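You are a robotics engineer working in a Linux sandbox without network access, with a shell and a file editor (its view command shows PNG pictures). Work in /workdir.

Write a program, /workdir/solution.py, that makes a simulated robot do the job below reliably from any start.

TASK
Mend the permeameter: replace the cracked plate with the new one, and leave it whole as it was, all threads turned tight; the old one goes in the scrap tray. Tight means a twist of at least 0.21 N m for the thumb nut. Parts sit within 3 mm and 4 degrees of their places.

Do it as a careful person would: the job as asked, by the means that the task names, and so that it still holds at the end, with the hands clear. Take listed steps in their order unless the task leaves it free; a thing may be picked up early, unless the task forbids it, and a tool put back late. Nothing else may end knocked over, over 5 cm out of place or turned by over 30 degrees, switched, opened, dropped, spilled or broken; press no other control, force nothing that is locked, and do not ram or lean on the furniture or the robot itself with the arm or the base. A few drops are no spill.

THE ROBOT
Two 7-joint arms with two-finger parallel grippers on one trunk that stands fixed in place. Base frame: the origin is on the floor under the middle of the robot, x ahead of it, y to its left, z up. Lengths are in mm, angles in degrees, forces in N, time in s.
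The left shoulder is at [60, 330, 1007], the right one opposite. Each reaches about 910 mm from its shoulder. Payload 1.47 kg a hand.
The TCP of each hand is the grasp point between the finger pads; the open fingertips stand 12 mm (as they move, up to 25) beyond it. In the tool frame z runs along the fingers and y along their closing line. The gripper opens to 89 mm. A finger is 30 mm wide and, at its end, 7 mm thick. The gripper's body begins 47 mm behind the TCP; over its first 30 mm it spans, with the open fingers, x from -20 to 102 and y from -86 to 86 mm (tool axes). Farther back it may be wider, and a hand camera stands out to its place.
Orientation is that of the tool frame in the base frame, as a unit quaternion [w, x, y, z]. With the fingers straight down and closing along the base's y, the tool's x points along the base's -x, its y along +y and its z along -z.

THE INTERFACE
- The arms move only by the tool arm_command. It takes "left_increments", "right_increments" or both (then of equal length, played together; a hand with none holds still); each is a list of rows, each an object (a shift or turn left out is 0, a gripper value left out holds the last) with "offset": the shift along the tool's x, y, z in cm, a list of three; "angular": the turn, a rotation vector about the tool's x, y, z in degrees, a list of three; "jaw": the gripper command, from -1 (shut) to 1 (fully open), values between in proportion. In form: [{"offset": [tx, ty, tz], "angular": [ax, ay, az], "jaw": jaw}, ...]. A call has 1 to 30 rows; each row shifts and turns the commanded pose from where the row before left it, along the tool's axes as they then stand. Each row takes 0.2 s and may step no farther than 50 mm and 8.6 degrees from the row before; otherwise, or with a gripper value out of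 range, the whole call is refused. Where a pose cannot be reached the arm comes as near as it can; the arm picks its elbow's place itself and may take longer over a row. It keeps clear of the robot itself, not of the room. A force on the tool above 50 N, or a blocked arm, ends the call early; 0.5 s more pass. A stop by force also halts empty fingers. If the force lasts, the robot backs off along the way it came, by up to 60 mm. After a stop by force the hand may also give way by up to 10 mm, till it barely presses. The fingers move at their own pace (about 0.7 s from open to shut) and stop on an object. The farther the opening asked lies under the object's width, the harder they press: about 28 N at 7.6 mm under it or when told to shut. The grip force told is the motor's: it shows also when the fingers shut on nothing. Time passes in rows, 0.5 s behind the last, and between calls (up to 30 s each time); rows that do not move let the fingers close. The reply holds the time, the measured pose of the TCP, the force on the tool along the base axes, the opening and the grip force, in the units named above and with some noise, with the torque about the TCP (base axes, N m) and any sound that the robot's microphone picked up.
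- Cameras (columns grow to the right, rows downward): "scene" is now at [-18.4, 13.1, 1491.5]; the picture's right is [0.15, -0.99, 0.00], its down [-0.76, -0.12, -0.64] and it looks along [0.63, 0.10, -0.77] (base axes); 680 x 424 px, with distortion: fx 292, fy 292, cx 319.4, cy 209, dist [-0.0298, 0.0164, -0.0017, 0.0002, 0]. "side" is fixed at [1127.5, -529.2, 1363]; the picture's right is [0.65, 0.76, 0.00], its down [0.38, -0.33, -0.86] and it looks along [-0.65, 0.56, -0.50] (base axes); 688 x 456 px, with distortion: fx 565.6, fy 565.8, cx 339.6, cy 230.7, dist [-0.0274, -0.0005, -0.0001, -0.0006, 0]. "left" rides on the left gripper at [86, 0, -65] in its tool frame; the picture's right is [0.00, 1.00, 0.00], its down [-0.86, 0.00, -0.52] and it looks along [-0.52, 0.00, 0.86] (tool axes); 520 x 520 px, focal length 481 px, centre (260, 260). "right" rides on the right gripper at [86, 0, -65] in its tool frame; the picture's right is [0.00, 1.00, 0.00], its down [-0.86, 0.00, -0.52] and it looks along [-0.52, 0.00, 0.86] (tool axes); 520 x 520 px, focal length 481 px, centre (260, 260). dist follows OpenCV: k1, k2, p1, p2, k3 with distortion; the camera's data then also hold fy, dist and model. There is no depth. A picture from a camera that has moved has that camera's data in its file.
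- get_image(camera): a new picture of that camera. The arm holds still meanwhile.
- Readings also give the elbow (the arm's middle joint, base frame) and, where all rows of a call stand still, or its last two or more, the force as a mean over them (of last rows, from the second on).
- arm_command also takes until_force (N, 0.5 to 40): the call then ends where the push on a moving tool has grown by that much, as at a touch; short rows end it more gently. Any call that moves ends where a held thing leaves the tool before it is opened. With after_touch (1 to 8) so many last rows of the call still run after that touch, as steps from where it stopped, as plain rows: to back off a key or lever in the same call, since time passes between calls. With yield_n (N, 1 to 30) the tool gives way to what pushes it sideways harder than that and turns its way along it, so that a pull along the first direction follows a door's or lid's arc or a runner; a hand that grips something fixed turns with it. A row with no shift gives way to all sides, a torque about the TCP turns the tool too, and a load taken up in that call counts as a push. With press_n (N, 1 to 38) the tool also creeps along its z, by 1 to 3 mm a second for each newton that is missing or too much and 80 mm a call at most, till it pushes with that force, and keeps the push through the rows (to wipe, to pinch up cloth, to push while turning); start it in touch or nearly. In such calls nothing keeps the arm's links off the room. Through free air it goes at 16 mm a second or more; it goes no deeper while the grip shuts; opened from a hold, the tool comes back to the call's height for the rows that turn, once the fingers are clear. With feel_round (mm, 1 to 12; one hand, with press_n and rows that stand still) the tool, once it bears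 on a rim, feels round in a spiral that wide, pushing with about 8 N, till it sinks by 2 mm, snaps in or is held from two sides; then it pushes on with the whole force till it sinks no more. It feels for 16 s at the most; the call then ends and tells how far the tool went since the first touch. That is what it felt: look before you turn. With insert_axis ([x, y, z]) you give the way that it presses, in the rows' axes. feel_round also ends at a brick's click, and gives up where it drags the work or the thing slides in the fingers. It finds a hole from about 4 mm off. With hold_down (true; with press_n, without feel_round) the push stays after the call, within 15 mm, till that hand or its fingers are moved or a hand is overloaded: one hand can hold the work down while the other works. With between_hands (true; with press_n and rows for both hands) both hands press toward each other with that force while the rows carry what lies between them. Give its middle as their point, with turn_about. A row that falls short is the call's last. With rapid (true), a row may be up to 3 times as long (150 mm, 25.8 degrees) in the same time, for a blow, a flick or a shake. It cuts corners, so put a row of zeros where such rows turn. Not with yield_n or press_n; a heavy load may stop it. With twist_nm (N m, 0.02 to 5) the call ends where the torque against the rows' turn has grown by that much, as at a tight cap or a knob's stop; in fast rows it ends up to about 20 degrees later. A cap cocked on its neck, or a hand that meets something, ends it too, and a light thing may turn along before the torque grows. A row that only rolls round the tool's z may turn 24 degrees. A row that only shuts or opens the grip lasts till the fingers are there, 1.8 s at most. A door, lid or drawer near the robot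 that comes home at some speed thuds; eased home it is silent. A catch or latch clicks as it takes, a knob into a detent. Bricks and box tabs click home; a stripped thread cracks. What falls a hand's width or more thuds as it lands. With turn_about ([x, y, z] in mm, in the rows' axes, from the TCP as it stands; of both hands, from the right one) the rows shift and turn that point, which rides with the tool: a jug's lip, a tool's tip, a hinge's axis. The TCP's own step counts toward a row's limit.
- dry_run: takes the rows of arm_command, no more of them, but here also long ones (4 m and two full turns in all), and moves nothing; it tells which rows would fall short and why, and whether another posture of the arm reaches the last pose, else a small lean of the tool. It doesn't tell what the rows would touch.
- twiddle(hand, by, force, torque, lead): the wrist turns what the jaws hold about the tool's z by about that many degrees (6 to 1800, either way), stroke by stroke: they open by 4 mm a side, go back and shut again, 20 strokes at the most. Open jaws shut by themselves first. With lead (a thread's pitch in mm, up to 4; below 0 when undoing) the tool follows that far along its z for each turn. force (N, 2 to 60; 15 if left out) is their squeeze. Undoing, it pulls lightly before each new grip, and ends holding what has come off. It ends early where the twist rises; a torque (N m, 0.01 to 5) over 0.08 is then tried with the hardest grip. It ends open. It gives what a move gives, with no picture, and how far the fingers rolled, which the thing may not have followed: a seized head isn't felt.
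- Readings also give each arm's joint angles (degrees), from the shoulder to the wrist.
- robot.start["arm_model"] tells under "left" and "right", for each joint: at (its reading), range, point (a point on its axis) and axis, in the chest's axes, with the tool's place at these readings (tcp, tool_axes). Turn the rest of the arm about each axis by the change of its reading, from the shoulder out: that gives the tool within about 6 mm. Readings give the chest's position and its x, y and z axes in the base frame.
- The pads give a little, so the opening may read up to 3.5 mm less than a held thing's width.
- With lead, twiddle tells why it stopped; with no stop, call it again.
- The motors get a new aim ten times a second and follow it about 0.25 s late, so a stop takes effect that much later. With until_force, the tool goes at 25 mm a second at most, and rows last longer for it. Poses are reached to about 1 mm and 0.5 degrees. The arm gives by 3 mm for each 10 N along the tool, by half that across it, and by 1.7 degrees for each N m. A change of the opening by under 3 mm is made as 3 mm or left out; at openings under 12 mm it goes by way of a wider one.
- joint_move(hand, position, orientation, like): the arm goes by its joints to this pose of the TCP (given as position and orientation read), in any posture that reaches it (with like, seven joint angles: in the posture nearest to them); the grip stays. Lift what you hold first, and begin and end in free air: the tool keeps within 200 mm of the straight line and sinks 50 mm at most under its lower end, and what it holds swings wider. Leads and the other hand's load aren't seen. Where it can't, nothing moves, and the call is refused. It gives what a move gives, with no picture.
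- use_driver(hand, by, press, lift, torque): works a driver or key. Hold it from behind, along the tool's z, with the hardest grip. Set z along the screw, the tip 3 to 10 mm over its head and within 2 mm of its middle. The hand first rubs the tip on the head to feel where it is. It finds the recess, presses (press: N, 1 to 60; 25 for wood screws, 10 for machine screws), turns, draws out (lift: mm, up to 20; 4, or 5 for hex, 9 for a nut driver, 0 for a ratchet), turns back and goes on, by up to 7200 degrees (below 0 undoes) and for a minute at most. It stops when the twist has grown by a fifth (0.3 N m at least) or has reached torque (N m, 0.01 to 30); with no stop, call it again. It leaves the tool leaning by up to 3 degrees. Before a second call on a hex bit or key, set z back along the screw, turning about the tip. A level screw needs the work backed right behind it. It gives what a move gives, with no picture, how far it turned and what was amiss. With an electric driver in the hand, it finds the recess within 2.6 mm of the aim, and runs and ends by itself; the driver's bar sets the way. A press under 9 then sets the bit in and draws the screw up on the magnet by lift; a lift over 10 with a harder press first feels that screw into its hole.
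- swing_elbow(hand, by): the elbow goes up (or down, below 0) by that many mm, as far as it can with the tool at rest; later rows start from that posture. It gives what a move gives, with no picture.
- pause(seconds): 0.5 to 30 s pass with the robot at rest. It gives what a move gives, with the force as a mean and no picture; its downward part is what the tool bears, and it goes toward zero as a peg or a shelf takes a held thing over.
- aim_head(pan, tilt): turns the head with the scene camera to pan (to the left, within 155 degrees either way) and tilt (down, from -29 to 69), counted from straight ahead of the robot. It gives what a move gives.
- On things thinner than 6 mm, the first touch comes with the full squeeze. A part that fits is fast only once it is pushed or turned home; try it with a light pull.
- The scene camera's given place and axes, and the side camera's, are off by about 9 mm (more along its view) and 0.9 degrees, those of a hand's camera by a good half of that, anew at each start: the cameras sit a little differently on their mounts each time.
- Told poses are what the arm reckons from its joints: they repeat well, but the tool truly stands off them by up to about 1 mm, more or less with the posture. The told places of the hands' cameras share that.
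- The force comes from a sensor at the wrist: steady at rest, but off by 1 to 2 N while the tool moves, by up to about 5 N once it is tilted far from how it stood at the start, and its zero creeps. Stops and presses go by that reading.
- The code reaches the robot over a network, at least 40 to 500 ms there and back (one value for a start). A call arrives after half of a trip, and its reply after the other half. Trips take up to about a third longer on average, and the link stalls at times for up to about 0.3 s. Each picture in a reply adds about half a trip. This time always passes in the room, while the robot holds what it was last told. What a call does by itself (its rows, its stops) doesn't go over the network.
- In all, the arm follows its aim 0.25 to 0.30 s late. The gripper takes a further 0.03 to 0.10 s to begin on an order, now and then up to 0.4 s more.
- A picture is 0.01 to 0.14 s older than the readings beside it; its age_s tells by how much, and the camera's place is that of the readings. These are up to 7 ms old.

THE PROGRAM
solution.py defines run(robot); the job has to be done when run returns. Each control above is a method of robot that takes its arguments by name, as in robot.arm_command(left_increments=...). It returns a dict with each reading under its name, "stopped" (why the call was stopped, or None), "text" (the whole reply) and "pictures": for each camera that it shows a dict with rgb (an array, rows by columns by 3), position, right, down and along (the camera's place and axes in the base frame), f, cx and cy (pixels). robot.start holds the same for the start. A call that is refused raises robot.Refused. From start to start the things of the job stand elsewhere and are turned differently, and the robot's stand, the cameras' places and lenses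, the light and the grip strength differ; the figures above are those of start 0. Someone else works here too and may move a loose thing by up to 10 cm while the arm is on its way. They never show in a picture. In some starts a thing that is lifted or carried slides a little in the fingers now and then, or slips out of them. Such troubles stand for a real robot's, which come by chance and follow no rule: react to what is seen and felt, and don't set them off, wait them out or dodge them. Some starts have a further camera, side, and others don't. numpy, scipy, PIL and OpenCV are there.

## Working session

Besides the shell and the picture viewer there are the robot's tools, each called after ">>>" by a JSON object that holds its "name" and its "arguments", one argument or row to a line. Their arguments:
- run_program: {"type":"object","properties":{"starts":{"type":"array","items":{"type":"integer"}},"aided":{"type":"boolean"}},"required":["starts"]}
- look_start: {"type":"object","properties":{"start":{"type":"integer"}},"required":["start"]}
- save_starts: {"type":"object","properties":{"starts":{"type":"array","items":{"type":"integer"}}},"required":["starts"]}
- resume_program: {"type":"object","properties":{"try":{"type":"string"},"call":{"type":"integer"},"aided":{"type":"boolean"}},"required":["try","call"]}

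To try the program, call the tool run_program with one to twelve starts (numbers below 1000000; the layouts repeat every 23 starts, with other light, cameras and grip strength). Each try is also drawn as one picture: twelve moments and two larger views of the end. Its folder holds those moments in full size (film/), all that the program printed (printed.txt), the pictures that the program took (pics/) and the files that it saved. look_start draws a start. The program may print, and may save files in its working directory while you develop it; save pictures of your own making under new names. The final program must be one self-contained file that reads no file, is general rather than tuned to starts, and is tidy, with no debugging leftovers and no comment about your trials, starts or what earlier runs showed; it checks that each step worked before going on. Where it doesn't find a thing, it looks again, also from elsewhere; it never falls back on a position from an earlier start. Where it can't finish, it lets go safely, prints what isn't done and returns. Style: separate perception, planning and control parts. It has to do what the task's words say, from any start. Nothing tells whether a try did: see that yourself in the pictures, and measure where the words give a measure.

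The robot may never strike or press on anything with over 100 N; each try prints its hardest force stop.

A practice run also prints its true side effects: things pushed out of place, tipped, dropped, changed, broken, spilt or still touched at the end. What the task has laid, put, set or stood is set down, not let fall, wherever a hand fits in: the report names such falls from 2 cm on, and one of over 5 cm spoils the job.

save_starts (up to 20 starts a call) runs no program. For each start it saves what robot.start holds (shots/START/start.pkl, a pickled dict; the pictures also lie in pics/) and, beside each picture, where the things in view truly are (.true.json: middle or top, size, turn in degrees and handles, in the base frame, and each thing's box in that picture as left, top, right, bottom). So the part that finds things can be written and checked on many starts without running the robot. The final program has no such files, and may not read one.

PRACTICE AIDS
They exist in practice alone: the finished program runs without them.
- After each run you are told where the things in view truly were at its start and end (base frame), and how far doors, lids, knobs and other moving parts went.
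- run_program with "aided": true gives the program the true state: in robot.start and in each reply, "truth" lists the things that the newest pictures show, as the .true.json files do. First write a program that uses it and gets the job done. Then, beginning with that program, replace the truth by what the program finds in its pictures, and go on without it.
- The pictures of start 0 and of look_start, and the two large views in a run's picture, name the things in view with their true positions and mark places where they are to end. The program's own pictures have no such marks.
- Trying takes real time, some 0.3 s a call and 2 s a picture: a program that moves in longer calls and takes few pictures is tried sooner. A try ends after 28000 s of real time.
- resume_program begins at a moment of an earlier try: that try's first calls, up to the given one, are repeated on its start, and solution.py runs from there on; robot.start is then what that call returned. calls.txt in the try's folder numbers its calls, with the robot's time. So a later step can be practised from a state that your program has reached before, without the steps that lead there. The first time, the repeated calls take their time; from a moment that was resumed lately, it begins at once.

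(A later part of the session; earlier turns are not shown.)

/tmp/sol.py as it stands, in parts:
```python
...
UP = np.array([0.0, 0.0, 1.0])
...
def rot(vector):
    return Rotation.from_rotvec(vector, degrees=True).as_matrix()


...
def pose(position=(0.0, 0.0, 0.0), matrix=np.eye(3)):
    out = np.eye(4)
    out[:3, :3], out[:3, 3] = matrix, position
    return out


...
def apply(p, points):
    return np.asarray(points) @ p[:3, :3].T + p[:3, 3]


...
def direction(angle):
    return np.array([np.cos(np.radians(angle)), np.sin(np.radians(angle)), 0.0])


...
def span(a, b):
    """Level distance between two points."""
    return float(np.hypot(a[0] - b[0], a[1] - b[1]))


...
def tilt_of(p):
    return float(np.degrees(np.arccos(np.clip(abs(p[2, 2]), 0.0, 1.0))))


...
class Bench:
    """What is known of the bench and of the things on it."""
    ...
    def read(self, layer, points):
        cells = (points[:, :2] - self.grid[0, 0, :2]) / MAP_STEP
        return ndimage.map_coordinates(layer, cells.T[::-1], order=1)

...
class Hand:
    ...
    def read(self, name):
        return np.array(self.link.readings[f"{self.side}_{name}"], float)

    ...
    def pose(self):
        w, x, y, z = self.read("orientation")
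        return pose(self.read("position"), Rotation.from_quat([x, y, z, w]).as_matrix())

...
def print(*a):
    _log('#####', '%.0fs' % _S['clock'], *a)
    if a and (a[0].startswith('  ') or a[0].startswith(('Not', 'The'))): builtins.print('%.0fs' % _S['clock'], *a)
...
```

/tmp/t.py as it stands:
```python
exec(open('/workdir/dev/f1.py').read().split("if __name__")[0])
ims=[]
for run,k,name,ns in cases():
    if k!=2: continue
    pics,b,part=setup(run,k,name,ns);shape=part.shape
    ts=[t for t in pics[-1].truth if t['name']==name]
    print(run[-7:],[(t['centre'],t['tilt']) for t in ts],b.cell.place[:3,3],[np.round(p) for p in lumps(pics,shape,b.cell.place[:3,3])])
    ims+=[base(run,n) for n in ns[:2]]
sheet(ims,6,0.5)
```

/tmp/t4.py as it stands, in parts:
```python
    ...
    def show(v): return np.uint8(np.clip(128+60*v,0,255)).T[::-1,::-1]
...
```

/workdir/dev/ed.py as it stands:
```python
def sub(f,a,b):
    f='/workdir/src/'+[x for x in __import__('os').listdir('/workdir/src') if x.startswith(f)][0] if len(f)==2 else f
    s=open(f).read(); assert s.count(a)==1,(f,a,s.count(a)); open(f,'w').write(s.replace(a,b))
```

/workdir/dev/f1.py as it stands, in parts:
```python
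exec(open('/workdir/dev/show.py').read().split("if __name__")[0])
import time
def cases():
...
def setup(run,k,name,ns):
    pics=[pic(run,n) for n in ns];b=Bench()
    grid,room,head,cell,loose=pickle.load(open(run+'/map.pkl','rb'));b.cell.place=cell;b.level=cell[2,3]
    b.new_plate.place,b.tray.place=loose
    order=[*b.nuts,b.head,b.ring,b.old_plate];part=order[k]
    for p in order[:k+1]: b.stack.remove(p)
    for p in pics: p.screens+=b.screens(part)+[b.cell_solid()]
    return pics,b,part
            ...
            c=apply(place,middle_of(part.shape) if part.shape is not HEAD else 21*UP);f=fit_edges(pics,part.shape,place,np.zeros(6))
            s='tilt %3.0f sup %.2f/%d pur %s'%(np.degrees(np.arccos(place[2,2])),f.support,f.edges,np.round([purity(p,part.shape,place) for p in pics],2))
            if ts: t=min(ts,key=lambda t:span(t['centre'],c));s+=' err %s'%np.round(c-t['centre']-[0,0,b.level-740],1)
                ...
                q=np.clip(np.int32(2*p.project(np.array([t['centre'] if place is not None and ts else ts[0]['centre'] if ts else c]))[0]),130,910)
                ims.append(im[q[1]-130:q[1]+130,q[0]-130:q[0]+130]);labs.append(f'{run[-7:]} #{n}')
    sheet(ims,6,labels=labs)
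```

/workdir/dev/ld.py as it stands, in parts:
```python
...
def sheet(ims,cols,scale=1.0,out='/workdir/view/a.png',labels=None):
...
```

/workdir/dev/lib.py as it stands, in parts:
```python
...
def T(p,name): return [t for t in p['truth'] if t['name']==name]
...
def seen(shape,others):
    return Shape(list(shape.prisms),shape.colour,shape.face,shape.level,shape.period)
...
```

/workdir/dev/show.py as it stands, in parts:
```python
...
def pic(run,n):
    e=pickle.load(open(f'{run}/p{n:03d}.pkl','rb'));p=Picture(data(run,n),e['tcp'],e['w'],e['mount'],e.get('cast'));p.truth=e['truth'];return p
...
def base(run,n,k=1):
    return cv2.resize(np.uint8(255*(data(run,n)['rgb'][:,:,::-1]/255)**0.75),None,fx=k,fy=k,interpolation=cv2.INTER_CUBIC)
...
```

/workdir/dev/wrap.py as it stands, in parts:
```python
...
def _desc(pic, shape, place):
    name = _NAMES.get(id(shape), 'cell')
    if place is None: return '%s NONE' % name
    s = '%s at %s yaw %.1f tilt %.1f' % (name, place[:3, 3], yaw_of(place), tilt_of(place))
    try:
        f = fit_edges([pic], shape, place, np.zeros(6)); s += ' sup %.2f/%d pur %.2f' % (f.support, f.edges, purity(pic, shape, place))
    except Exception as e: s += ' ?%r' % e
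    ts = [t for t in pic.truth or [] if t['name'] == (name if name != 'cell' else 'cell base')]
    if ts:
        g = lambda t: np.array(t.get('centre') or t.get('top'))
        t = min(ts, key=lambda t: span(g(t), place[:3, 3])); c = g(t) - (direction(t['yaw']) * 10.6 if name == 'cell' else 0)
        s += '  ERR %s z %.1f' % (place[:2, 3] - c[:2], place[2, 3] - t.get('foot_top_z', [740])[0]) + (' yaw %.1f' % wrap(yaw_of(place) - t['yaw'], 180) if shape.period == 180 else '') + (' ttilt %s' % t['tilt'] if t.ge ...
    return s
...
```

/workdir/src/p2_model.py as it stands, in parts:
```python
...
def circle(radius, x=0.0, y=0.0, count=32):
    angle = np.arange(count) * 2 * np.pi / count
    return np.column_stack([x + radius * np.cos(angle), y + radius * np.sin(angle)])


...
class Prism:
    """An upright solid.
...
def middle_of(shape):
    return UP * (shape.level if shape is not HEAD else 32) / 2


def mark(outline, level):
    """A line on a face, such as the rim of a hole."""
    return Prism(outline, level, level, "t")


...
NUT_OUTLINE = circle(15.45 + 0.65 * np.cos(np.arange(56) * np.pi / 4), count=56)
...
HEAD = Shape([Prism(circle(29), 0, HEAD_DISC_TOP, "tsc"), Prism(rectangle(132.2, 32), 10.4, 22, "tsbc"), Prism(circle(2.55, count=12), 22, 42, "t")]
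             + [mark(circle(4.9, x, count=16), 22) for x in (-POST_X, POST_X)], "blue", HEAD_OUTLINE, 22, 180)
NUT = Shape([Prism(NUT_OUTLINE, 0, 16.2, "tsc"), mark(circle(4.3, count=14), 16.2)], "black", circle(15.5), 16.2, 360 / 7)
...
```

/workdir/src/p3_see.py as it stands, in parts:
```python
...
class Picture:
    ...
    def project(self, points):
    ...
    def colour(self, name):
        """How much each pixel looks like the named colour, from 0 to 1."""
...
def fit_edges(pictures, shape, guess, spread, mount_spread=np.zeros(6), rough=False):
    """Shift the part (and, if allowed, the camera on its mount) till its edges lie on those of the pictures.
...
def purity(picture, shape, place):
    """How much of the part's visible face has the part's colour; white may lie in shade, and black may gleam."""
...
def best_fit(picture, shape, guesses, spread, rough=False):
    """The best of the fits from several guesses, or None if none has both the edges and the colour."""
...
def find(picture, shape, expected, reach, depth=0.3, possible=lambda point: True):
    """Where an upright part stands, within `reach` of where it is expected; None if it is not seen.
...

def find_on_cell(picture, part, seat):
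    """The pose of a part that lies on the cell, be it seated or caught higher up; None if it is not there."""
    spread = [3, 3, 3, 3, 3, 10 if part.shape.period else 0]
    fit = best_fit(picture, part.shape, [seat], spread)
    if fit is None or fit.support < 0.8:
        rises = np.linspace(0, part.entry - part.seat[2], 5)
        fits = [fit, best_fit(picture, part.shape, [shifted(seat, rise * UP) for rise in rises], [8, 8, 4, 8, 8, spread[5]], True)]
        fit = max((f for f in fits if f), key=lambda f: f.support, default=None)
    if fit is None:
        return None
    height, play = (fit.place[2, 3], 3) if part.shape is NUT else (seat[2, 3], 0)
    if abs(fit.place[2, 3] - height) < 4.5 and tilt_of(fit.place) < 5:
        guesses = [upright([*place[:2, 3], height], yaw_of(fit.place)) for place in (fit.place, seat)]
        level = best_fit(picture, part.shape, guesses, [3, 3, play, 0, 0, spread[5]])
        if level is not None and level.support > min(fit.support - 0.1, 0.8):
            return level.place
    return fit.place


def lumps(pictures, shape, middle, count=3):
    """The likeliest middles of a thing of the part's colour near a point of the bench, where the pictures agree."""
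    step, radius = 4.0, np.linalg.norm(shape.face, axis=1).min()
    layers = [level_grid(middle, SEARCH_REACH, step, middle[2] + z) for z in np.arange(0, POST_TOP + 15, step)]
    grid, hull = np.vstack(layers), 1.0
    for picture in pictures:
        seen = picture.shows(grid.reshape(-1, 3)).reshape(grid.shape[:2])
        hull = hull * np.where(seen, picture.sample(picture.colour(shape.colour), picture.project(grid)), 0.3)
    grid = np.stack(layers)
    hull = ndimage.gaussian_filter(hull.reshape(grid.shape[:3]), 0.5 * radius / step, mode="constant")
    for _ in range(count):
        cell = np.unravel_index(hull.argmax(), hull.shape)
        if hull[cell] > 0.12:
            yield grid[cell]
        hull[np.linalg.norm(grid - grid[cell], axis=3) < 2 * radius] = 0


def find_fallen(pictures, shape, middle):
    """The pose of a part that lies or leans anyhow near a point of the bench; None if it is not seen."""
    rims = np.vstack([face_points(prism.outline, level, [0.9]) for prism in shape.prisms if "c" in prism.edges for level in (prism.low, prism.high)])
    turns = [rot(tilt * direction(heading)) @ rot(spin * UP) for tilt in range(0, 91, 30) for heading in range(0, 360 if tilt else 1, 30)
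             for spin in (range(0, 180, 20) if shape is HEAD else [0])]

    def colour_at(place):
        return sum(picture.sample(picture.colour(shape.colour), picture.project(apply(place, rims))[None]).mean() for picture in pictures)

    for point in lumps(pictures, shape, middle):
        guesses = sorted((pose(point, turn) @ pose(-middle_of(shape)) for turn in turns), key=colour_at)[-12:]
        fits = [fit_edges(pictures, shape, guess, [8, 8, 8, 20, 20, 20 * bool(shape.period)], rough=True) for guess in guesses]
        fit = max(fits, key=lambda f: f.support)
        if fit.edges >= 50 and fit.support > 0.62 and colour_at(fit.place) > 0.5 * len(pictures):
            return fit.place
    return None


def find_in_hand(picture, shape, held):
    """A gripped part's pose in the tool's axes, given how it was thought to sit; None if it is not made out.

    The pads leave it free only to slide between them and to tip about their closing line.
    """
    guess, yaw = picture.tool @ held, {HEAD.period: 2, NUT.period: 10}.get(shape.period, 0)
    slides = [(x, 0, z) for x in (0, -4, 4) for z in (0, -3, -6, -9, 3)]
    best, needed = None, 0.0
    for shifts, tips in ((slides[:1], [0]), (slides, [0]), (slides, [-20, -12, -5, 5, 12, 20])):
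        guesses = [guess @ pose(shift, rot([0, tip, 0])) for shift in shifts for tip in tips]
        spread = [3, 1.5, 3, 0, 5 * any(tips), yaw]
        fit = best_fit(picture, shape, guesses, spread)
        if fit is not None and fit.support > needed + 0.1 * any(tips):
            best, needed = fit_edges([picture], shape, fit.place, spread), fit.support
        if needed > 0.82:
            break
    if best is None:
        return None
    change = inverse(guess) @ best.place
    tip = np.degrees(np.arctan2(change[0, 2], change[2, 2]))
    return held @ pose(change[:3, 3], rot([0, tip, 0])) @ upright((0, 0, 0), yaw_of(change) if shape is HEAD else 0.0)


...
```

View /workdir/view/a.png

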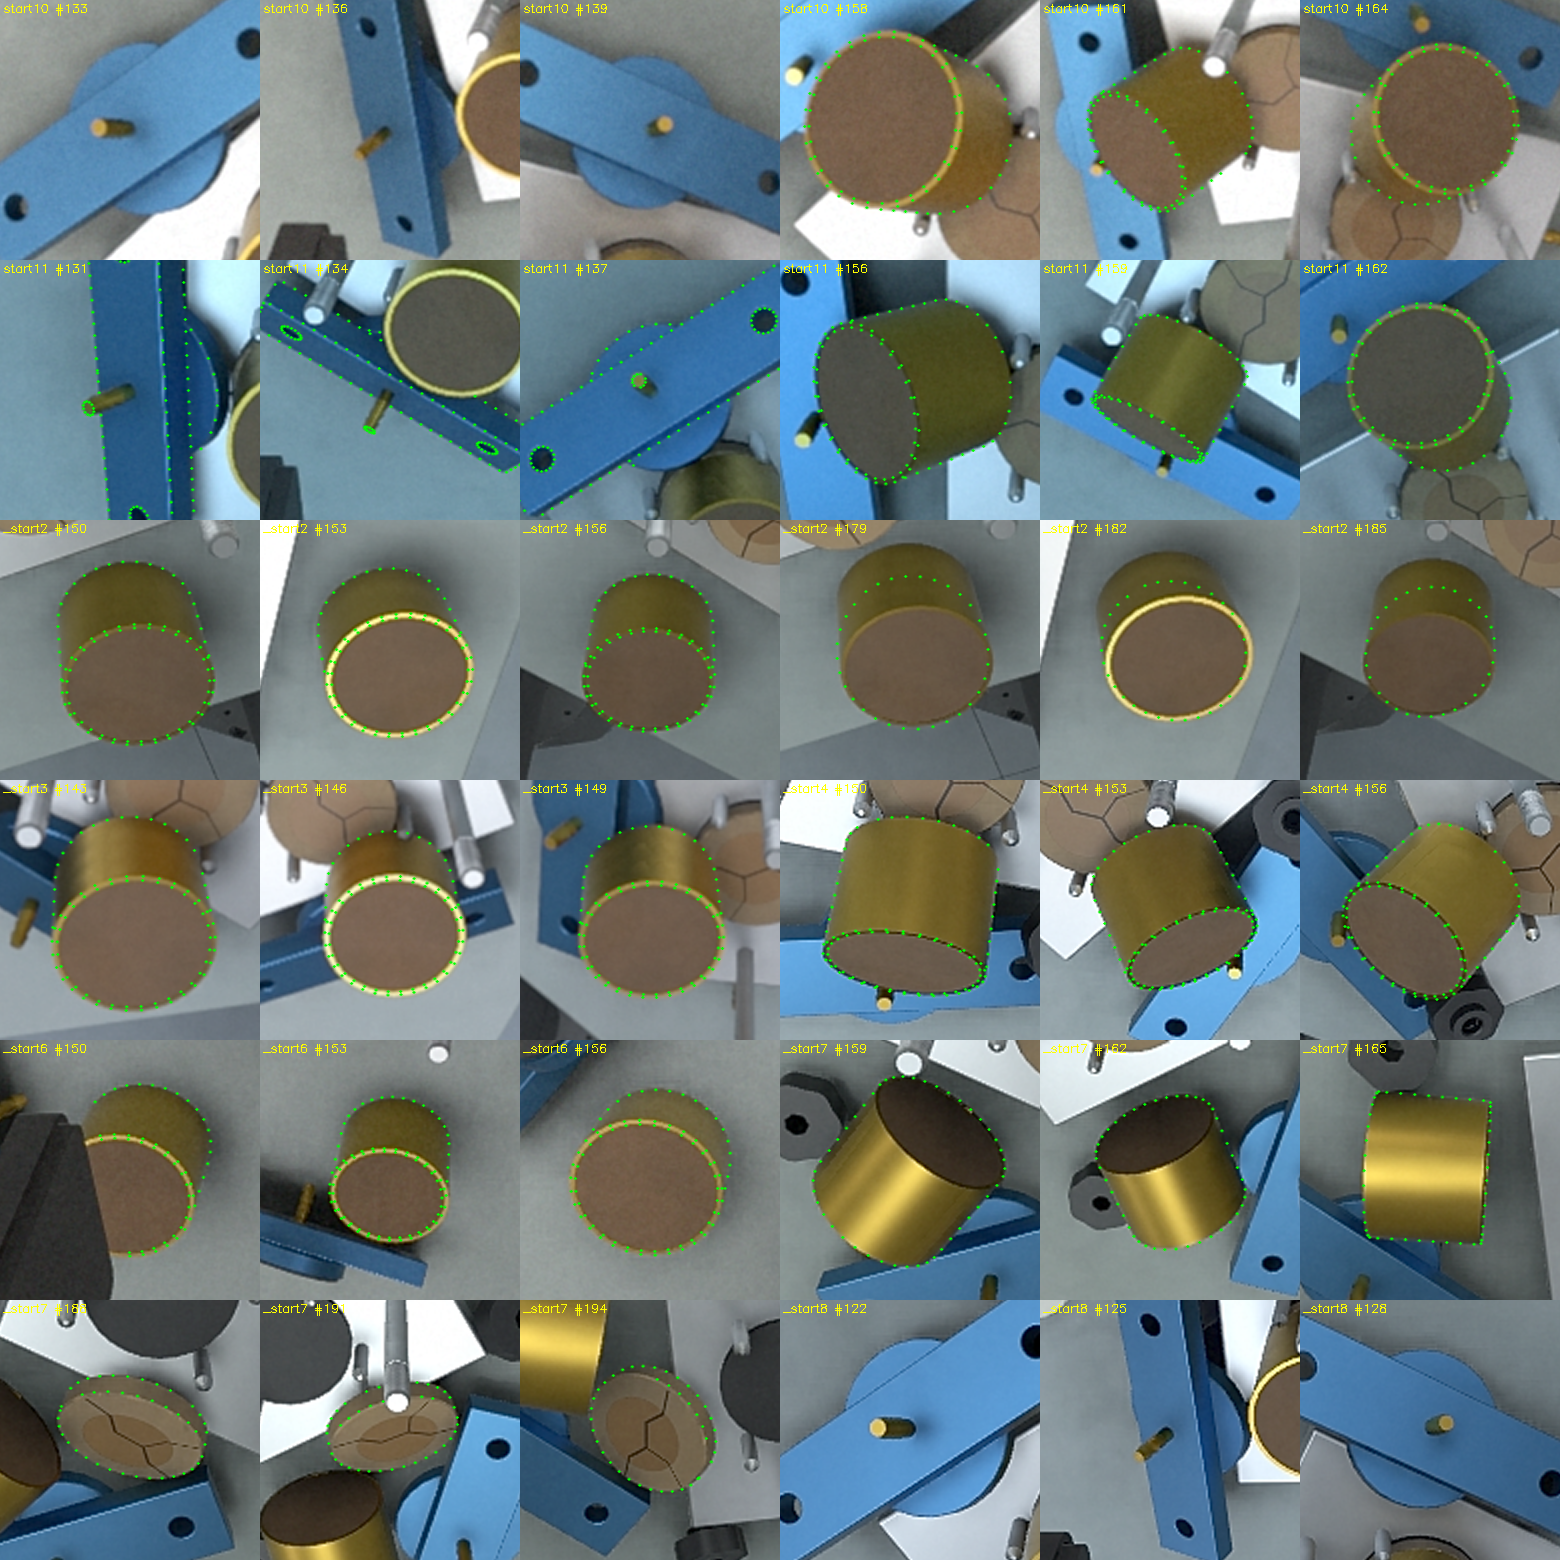

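```bash
cd /workdir && sed -i "1s/.*/exec(open('\/workdir\/dev\/show.py').read().split('if __'+'name')[0])/" dev/f1.py && sed -i 's/split("if __name__")/split("if __name__==")/' /tmp/t.py && python /tmp/t.py
```

```text
_start1 [([678.0, -1.0, 832.0], 0)] [678.45  -0.7  739.03] [array([688.,  -7., 831.]), array([644.,  29., 819.]), array([716., -47., 799.])]
start10 [([711.0, 56.0, 769.0], 22)] [646.25  19.85 738.63] [array([708.,  46., 763.]), array([704., 106., 759.]), array([720., -10., 775.])]
start11 [([694.0, 129.0, 772.0], 35)] [667.8   73.66 738.99] [array([714., 116., 763.]), array([658., 140., 767.])]
_start2 [] [635.42  88.6  739.88] []
_start3 [] [624.99 219.05 738.93] [array([623., 293., 767.]), array([567., 249., 767.])]
_start4 [([612.0, 75.0, 761.0], 0)] [676.03  16.71 739.36] [array([614.,  59., 763.]), array([626., 115., 751.]), array([630.,  55., 819.])]
_start6 [([680.0, 412.0, 755.0], 129)] [734.73 255.55 738.63] []
_start7 [([593.0, 216.0, 761.0], 0)] [688.58 148.85 738.93] [array([603., 195., 763.]), array([591., 251., 751.]), array([627., 183., 815.])]
_start8 [([692.0, 143.0, 770.0], 25)] [630.73 101.08 739.04] [array([689., 131., 763.]), array([681., 191., 759.]), array([705.,  75., 763.])]
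```

```bash
cd /workdir && python - <<'E'
exec(open('/workdir/dev/ed.py').read())
sub('p3','''    step, radius = 4.0, np.linalg.norm(shape.face, axis=1).min()
''','''    step, radii = 4.0, np.linalg.norm(shape.face, axis=1)
''')
sub('p3','''    grid = np.stack(layers)
    hull = ndimage.gaussian_filter(hull.reshape(grid.shape[:3]), 0.5 * radius / step, mode="constant")
    for _ in range(count):
        cell = np.unravel_index(hull.argmax(), hull.shape)
        if hull[cell] > 0.12:
            yield grid[cell]
        hull[np.linalg.norm(grid - grid[cell], axis=3) < 2 * radius] = 0
''','''    bulk = ndimage.gaussian_filter(hull.reshape(len(layers), -1, hull.shape[1]), 0.5 * radii.min() / step, mode="constant").ravel()
    points, weights = grid.reshape(-1, 3), hull.ravel() ** 3
    for _ in range(count):
        near = np.linalg.norm(points - points[bulk.argmax()], axis=1) < 1.4 * radii.max()
        if bulk.max() > 0.12:
            yield np.average(points[near], 0, weights[near])
        bulk[near] = 0
''')
E
python /tmp/t.py; timeout 500 python dev/f1.py 012
```

```text
_start1 [([678.0, -1.0, 832.0], 0)] [678.45  -0.7  739.03] [array([679.,  -0., 828.])]
start10 [([711.0, 56.0, 769.0], 22)] [646.25  19.85 738.63] [array([708.,  55., 766.])]
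start11 [([694.0, 129.0, 772.0], 35)] [667.8   73.66 738.99] [array([693., 126., 767.]), array([675., 134., 768.])]
_start2 [] [635.42  88.6  739.88] []
_start3 [] [624.99 219.05 738.93] [array([605., 277., 771.]), array([586., 263., 770.])]
_start4 [([612.0, 75.0, 761.0], 0)] [676.03  16.71 739.36] [array([616.,  65., 769.])]
_start6 [([680.0, 412.0, 755.0], 129)] [734.73 255.55 738.63] []
_start7 [([593.0, 216.0, 761.0], 0)] [688.58 148.85 738.93] [array([602., 200., 765.])]
_start8 [([692.0, 143.0, 770.0], 25)] [630.73 101.08 739.04] [array([689., 142., 766.])]
_start0 0 thumb nut [59, 62, 65] 4.9s NONE | truth tilts [0]
_start1 0 thumb nut [60, 63, 66] 4.3s tilt 125 sup 0.92/137 pur [0.26 0.88 0.  ] | truth tilts []
_start1 1 thumb nut [105, 108, 111] 2.9s tilt   1 sup 0.97/153 pur [0.91 1.   0.89] err [1.  0.  0.3] | truth tilts [0]
_start1 2 cell head [130, 133, 136] 3.4s NONE | truth tilts [0]
start10 0 thumb nut [67, 70, 73] 3.8s tilt   4 sup 0.92/152 pur [0.91 1.   1.  ] err [ 0.9  0.6 -1.6] | truth tilts [0]
start10 1 thumb nut [108, 111, 114] 3.2s tilt   1 sup 0.98/125 pur [0. 1. 1.] err [ 0.9  0.5 -0.5] | truth tilts [0]
start10 2 cell head [133, 136, 139] 3.1s NONE | truth tilts [22]
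start11 0 thumb nut [66, 69, 72] 3.3s tilt   1 sup 0.83/199 pur [1. 1. 1.] | truth tilts []
start11 1 thumb nut [106, 109, 112] 3.0s NONE | truth tilts []
start11 2 cell head [131, 134, 137] 3.0s tilt  34 sup 0.95/409 pur [0.91 0.84 1.  ] err [-0.1 -0.4  0.1] | truth tilts [35]
_start2 0 thumb nut [59, 62, 65] 3.3s tilt   2 sup 0.97/181 pur [1.   0.99 1.  ] err [-0.6 -1.7 -2. ] | truth tilts [0]
_start2 1 thumb nut [100, 103, 106] 3.2s tilt   1 sup 0.99/133 pur [1.   0.58 1.  ] | truth tilts []
_start2 2 cell head [125, 128, 131] 1.9s NONE | truth tilts []
_start3 0 thumb nut [59, 62, 65] 2.6s NONE | truth tilts []
_start3 1 thumb nut [93, 96, 99] 2.1s NONE | truth tilts []
_start3 2 cell head [118, 121, 124] 3.7s tilt  33 sup 0.92/419 pur [0.85 0.72 0.91] | truth tilts []
_start4 0 thumb nut [59, 62, 65] 4.0s NONE | truth tilts []
_start4 1 thumb nut [100, 103, 106] 3.1s NONE | truth tilts [90]
_start4 2 cell head [125, 128, 131] 3.4s NONE | truth tilts [0]
_start5 0 thumb nut [61, 64, 67] 4.6s tilt   1 sup 0.96/209 pur [1. 1. 1.] err [ 0.3 -0.2  0.8] | truth tilts [0]
_start6 0 thumb nut [66, 69, 72] 3.8s tilt  41 sup 0.84/73 pur [1. 0. 1.] | truth tilts []
_start6 1 thumb nut [100, 103, 106] 2.5s NONE | truth tilts []
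_start6 2 cell head [125, 128, 131] 1.9s NONE | truth tilts []
_start7 0 thumb nut [68, 71, 74] 3.3s tilt   0 sup 1.00/190 pur [1. 1. 1.] err [ 0.7  0.1 -1.2] | truth tilts [0]
_start7 1 thumb nut [109, 112, 115] 3.5s tilt  39 sup 0.88/154 pur [0.43 1.   1.  ] err [ 0.6 -0.5 -1.5] | truth tilts [0, 40]
_start7 2 cell head [134, 137, 140] 3.2s NONE | truth tilts [0]
_start8 0 thumb nut [61, 64, 67] 5.3s tilt  45 sup 0.65/114 pur [0. 1. 1.] err [-47.4 -96.8  67.4] | truth tilts [90]
_start8 1 thumb nut [97, 100, 103] 2.9s tilt   4 sup 0.64/170 pur [0.99 1.   0.98] err [ 3.6 -4.  -4.5] | truth tilts [90, 0]
_start8 2 cell head [122, 125, 128] 3.2s NONE | truth tilts [25]
_start9 0 thumb nut [61, 64, 67] 4.9s tilt  43 sup 0.63/106 pur [0. 1. 1.] err [-131.  -134.6  -54.2] | truth tilts [0]
```

```bash
cd /workdir && python - <<'E'
exec(open('/workdir/dev/ed.py').read())
s=open('/workdir/src/p3_see.py').read()
a=s.index('def find_fallen');b=s.index('def find_in_hand(')
s=s[:a]+'''def colour_within(pictures, shape, place):
    """How much each pixel within the part's outline, in all the pictures, has the part's colour."""
    values = []
    for picture in pictures:
        mask = np.zeros(picture.rgb.shape[:2], np.uint8)
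        for prism in (prism for prism in shape.prisms if "c" in prism.edges):
            corners = [(*corner, level) for corner in prism.outline for level in (prism.low, prism.high)]
            cv2.fillConvexPoly(mask, cv2.convexHull(np.int32(picture.project(apply(place, corners)))), 1)
        values.append(picture.colour(shape.colour)[mask > 0])
    return np.concatenate(values)


def find_fallen(pictures, shape, middle):
    """The pose of a part that lies or leans anyhow near a point of the bench; None if it is not seen."""
    turns = [rot(tilt * direction(heading)) @ rot(spin * UP) for tilt in range(0, 91, 30) for heading in range(0, 360 if tilt else 1, 30)
             for spin in (range(0, 180, 20) if shape is HEAD else [0])]
    for point in lumps(pictures, shape, middle):
        guesses = [pose(point, turn) @ pose(-middle_of(shape)) for turn in turns]
        guesses.sort(key=lambda place: np.sum(0.5 - colour_within(pictures, shape, place)))
        fits = [fit_edges(pictures, shape, guess, [8, 8, 8, 20, 20, 20 * bool(shape.period)], rough=True) for guess in guesses[:12]]
        fit = max(fits, key=lambda f: f.support)
        if fit.edges >= 50 and fit.support > 0.75 and colour_within(pictures, shape, fit.place).mean() > 0.6:
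            return fit.place
    return None


'''+s[b:]
open('/workdir/src/p3_see.py','w').write(s)
sub('/workdir/dev/f1.py',"np.round([purity(p,part.shape,place) for p in pics],2)","np.round(colour_within(pics,part.shape,place).mean(),2)")
E
timeout 560 python dev/f1.py
```

```text
_start0 0 thumb nut [59, 62, 65] 4.7s NONE | truth tilts [0]
_start1 0 thumb nut [60, 63, 66] 3.9s tilt 125 sup 0.36/135 pur 0.87 | truth tilts []
_start1 1 thumb nut [105, 108, 111] 5.2s NONE | truth tilts [0]
_start1 2 cell head [130, 133, 136] 3.6s tilt   0 sup 0.94/490 pur 0.85 err [0.6 0.4 0. ] | truth tilts [0]
start10 0 thumb nut [67, 70, 73] 4.2s NONE | truth tilts [0]
start10 1 thumb nut [108, 111, 114] 2.7s tilt   2 sup 0.98/125 pur 0.8 err [ 0.9  0.5 -0.5] | truth tilts [0]
start10 2 cell head [133, 136, 139] 3.3s tilt  22 sup 0.92/418 pur 0.89 err [0.5 0.  1. ] | truth tilts [22]
start10 3 brass soil ring [158, 161, 164] 2.7s tilt  32 sup 0.85/254 pur 0.94 err [ 0.6 -0.2 -0.5] | truth tilts [32]
start11 0 thumb nut [66, 69, 72] 3.4s NONE | truth tilts []
start11 1 thumb nut [106, 109, 112] 3.1s NONE | truth tilts []
start11 2 cell head [131, 134, 137] 3.4s tilt  34 sup 0.95/409 pur 0.85 err [-0.  -0.4  0.1] | truth tilts [35]
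start11 3 brass soil ring [156, 159, 162] 2.8s tilt  41 sup 0.93/265 pur 0.93 err [ 0.4 -0.4 -0. ] | truth tilts [41]
_start2 0 thumb nut [59, 62, 65] 3.2s tilt   1 sup 0.99/181 pur 0.84 err [-0.  -1.7 -0.8] | truth tilts [0]
_start2 1 thumb nut [100, 103, 106] 3.1s tilt   1 sup 0.98/132 pur 0.7 | truth tilts []
_start2 2 cell head [125, 128, 131] 2.0s NONE | truth tilts []
_start2 3 brass soil ring [150, 153, 156] 2.8s tilt   0 sup 0.89/259 pur 0.96 | truth tilts []
_start2 4 cracked plate [179, 182, 185] 2.9s tilt  24 sup 0.99/108 pur 0.94 | truth tilts []
_start3 0 thumb nut [59, 62, 65] 2.6s NONE | truth tilts []
_start3 1 thumb nut [93, 96, 99] 2.3s NONE | truth tilts []
_start3 2 cell head [118, 121, 124] 3.3s tilt  33 sup 0.92/418 pur 0.69 | truth tilts []
_start3 3 brass soil ring [143, 146, 149] 2.7s tilt   6 sup 0.91/258 pur 0.96 | truth tilts []
_start4 0 thumb nut [59, 62, 65] 3.9s NONE | truth tilts []
_start4 1 thumb nut [100, 103, 106] 3.2s NONE | truth tilts [90]
_start4 2 cell head [125, 128, 131] 3.5s tilt   1 sup 0.96/410 pur 0.87 err [ 0.3 -0.9 -0.8] | truth tilts [0]
_start4 3 brass soil ring [150, 153, 156] 3.0s tilt  39 sup 0.94/274 pur 0.94 err [-0.1 -0.6 -0.6] | truth tilts [39]
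_start5 0 thumb nut [61, 64, 67] 3.9s tilt   1 sup 0.96/208 pur 0.76 err [ 0.2 -0.1  0.7] | truth tilts [0]
_start6 0 thumb nut [66, 69, 72] 4.2s tilt   1 sup 0.86/98 pur 0.78 | truth tilts []
_start6 1 thumb nut [100, 103, 106] 2.2s NONE | truth tilts []
_start6 2 cell head [125, 128, 131] 1.9s NONE | truth tilts []
_start6 3 brass soil ring [150, 153, 156] 2.4s tilt   0 sup 0.97/220 pur 0.89 err [ 0.7 -0.9  0.1] | truth tilts [180]
_start6 4 cracked plate [179, 182, 185] 2.8s tilt   2 sup 0.92/91 pur 0.92 err [ 0.5 -1.1 -0.6] | truth tilts [0]
_start7 0 thumb nut [68, 71, 74] 3.2s tilt   1 sup 0.99/189 pur 0.81 err [ 0.7  0.3 -1.2] | truth tilts [0]
_start7 1 thumb nut [109, 112, 115] 4.5s NONE | truth tilts [0, 40]
_start7 2 cell head [134, 137, 140] 3.6s tilt   0 sup 0.96/371 pur 0.85 err [ 0.1  0.4 -1.4] | truth tilts [0]
_start7 3 brass soil ring [159, 162, 165] 2.9s tilt  90 sup 0.90/138 pur 0.96 err [ 0.2  0.3 -0.5] | truth tilts [90]
_start7 4 cracked plate [188, 191, 194] 3.0s tilt  29 sup 0.98/122 pur 0.91 err [ 0.1 -0.4 -0.5] | truth tilts [30]
_start8 0 thumb nut [61, 64, 67] 5.4s NONE | truth tilts [90]
_start8 1 thumb nut [97, 100, 103] 4.2s tilt   1 sup 0.98/190 pur 0.76 err [ 0.8  0.6 -0.4] | truth tilts [90, 0]
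_start8 2 cell head [122, 125, 128] 3.5s tilt  25 sup 0.96/427 pur 0.91 err [0.8 0.5 0.1] | truth tilts [25]
_start8 3 brass soil ring [147, 150, 153] 2.8s tilt   0 sup 0.85/250 pur 0.96 err [ 0.6  0.1 -0.6] | truth tilts [0]
_start9 0 thumb nut [61, 64, 67] 5.0s NONE | truth tilts [0]
```

```bash
cd /workdir && cat > /tmp/t.py <<'E'
exec(open('/workdir/dev/f1.py').read().split("if __name__==")[0])
ims=[];labs=[]
for run,k,name,ns in cases():
    if k>1: continue
    pics,b,part=setup(run,k,name,ns);shape=part.shape
    for t in pics[-1].truth:
      if t['name']==name and t['tilt'] and t['centre'][2]>700 and span(t['centre'],b.cell.place[:3,3])<240 and len(ims)<48:
        print(run[-7:],k,t['centre'],t['tilt'],[np.round(p-t['centre']) for p in lumps(pics,shape,np.r_[t['centre'][:2],b.level]+[20,20,0])])
        for n,p in zip(ns,pics):
            q=np.clip(np.int32(2*p.project(np.array([t['centre']]))[0]),100,940)
            m=cv2.resize(np.uint8(255*np.dstack([p.colour('black'),p.colour('dark'),p.colour('dark')])),None,fx=2,fy=2)
            for im in (base(run,n,2),m): ims.append(im[q[1]-100:q[1]+100,q[0]-100:q[0]+100]);labs.append(f'{run[-7:]} #{n}')
sheet(ims,6,labels=labs)
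E
python /tmp/t.py
```

```text
_start1 0 [623.0, 197.0, 755.0] 90 [array([  6.,  -2., -11.]), array([ 2., -3.,  6.])]
_start1 1 [623.0, 197.0, 755.0] 90 []
_start4 1 [631.0, 18.0, 773.0] 90 [array([ 11., -68., -23.])]
_start6 0 [823.0, 454.0, 755.0] 90 [array([ 87., -88.,  72.])]
_start6 1 [823.0, 454.0, 755.0] 90 []
_start7 1 [605.0, 117.0, 752.0] 40 [array([-4., -7., -4.]), array([ 73., 142.,  -3.])]
_start8 0 [552.0, 108.0, 755.0] 90 [array([-2., -3.,  5.]), array([-70., -90.,   4.]), array([-62., -86.,  22.])]
_start8 1 [552.0, 108.0, 755.0] 90 [array([ 0., -4., -3.]), array([139., -12.,  -5.]), array([ 6., -6.,  7.])]
```

View /workdir/view/a.png

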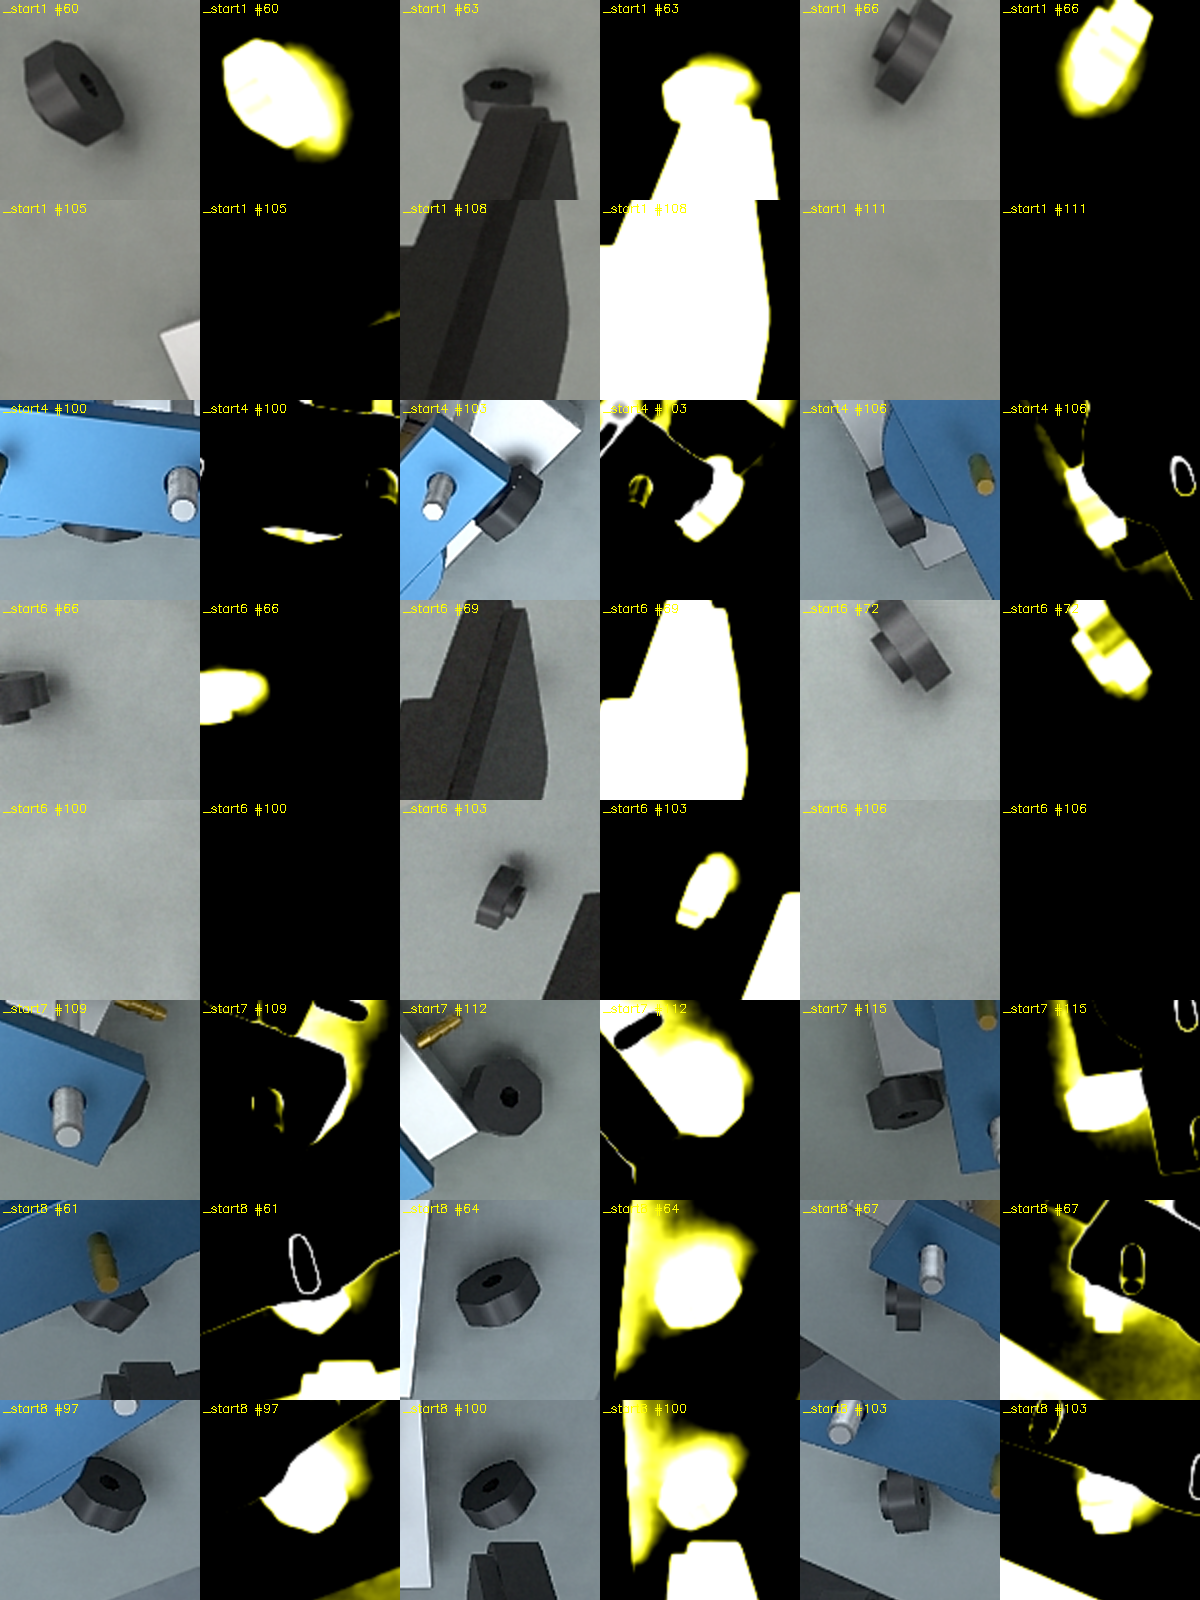

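```bash
cd /workdir && cat > dev/f2.py <<'E'
# replay the nut fits of aided runs with several models
exec(open('/workdir/dev/show.py').read().split('if __'+'name')[0])
import time
def model(low,hub,e1,e2): return [Prism(NUT_OUTLINE,low,16.2,e1),Prism(circle(hub,count=16),0,low,e2),mark(circle(4.3,count=14),16.2)]
items=[]
for run in sorted(glob.glob('/workdir/runs/027_*'))[::2]:
    for name,n,screens,place,prisms,args in fits(run):
        if len(prisms[0][0])==56 and place is not None:
            p=pic(run,n);p.screens=[(pl,[Prism(*q) for q in ps]) for pl,ps in screens]
            ts=[t for t in p.truth if t['name']=='thumb nut'];t=min(ts,key=lambda t:span(t['centre'],place[:3,3]))
            items.append((name,p,place,args,t))
items=[it for k,it in enumerate(items) if it[0]!='find_on_cell' or k%3==0]
print(len(items))
nut=Bench().nuts[0]
for label,prisms in (('old',NUT.prisms),('ts',model(6,8,'tsc','c')),('tsb6',model(6,8,'tsbc','c')),('tsb7',model(7,8,'tsbc','c')),('tsb5',model(5,8,'tsbc','c'))):
    NUT.prisms=prisms;R={}
    for name,p,place,args,t in items:
        if name=='find': out=find(p,NUT,args[0],130)
        elif name=='find_on_cell': out=find_on_cell(p,nut,args[0])
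        else: out=find_in_hand(p,NUT,args[0]);out=None if out is None else p.tool@out
        if out is None: R.setdefault(name+' none',[]).append([0]*6);continue
        f=best_fit(p,NUT,[out],[.01,.01,.01,0,0,10])
        e=p.tool[:3,:3].T@(out[:3,3]-[*t['centre'][:2],t['foot_top_z'][0]-1])
        R.setdefault(name,[]).append([*e,f.support if f else 0,tilt_of(out),np.linalg.norm(out[:3,3]-place[:3,3])])
    for k,v in R.items(): v=np.array(v);print(label,k,len(v),'mean',v.mean(0),'sd',v.std(0),'minsup %.2f'%v[:,3].min(),flush=True)
E
timeout 570 python dev/f2.py
```

```text
106
old find_on_cell 46 mean [ 0.03 -0.11 -0.55  0.93  0.    0.04] sd [0.86 0.5  1.   0.04 0.   0.05] minsup 0.83
old find_in_hand 36 mean [-0.12 -0.15 -0.86  0.84  0.21  0.  ] sd [0.62 0.74 0.89 0.09 0.41 0.  ] minsup 0.64
old find 24 mean [ 0.07  0.09 -0.29  0.95  0.    0.  ] sd [0.76 1.08 1.01 0.04 0.   0.  ] minsup 0.86
ts find_on_cell 46 mean [ 0.09 -0.11 -0.62  0.93  0.    0.11] sd [0.86 0.5  1.02 0.04 0.   0.11] minsup 0.84
ts find_in_hand 36 mean [ 0.25 -0.14 -1.17  0.81  0.21  0.49] sd [0.96 0.73 1.17 0.22 0.41 0.75] minsup 0.00
ts find 24 mean [ 0.07  0.09 -0.3   0.96  0.    0.02] sd [0.76 1.08 1.01 0.05 0.   0.01] minsup 0.85
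tsb6 find_on_cell 46 mean [ 0.52 -0.1  -1.15  0.94  0.    0.76] sd [0.89 0.5  0.97 0.03 0.   0.25] minsup 0.86
tsb6 find_in_hand 36 mean [ 1.02 -0.13 -1.76  0.83  0.21  1.46] sd [1.15 0.73 1.4  0.16 0.41 1.02] minsup 0.00
tsb6 find 24 mean [ 0.16  0.09 -0.33  0.97  0.    0.11] sd [0.75 1.08 1.01 0.04 0.   0.08] minsup 0.87
tsb7 find_on_cell 46 mean [ 0.98 -0.11 -1.71  0.87  0.    1.49] sd [0.96 0.49 0.96 0.05 0.   0.58] minsup 0.76
tsb7 find_in_hand 36 mean [ 2.18 -0.12 -2.6   0.65  0.41  2.9 ] sd [2.01 0.73 1.93 0.23 0.88 2.1 ] minsup 0.00
tsb7 find 24 mean [ 3.15  1.33 -0.35  0.93  0.    3.35] sd [13.92  6.41  1.02  0.08  0.   15.23] minsup 0.77
tsb5 find_on_cell 46 mean [ 0.05 -0.1  -0.61  0.93  0.    0.2 ] sd [0.9  0.5  1.04 0.03 0.   0.16] minsup 0.83
tsb5 find_in_hand 29 mean [ 0.29 -0.2  -1.31  0.74  0.24  0.77] sd [0.85 0.71 1.19 0.34 0.44 0.7 ] minsup 0.00
tsb5 find 24 mean [-0.01  0.1  -0.27  0.96  0.    0.08] sd [0.75 1.08 1.01 0.04 0.   0.04] minsup 0.86
tsb5 find_in_hand none 7 mean [0. 0. 0. 0. 0. 0.] sd [0. 0. 0. 0. 0. 0.] minsup 0.00
```

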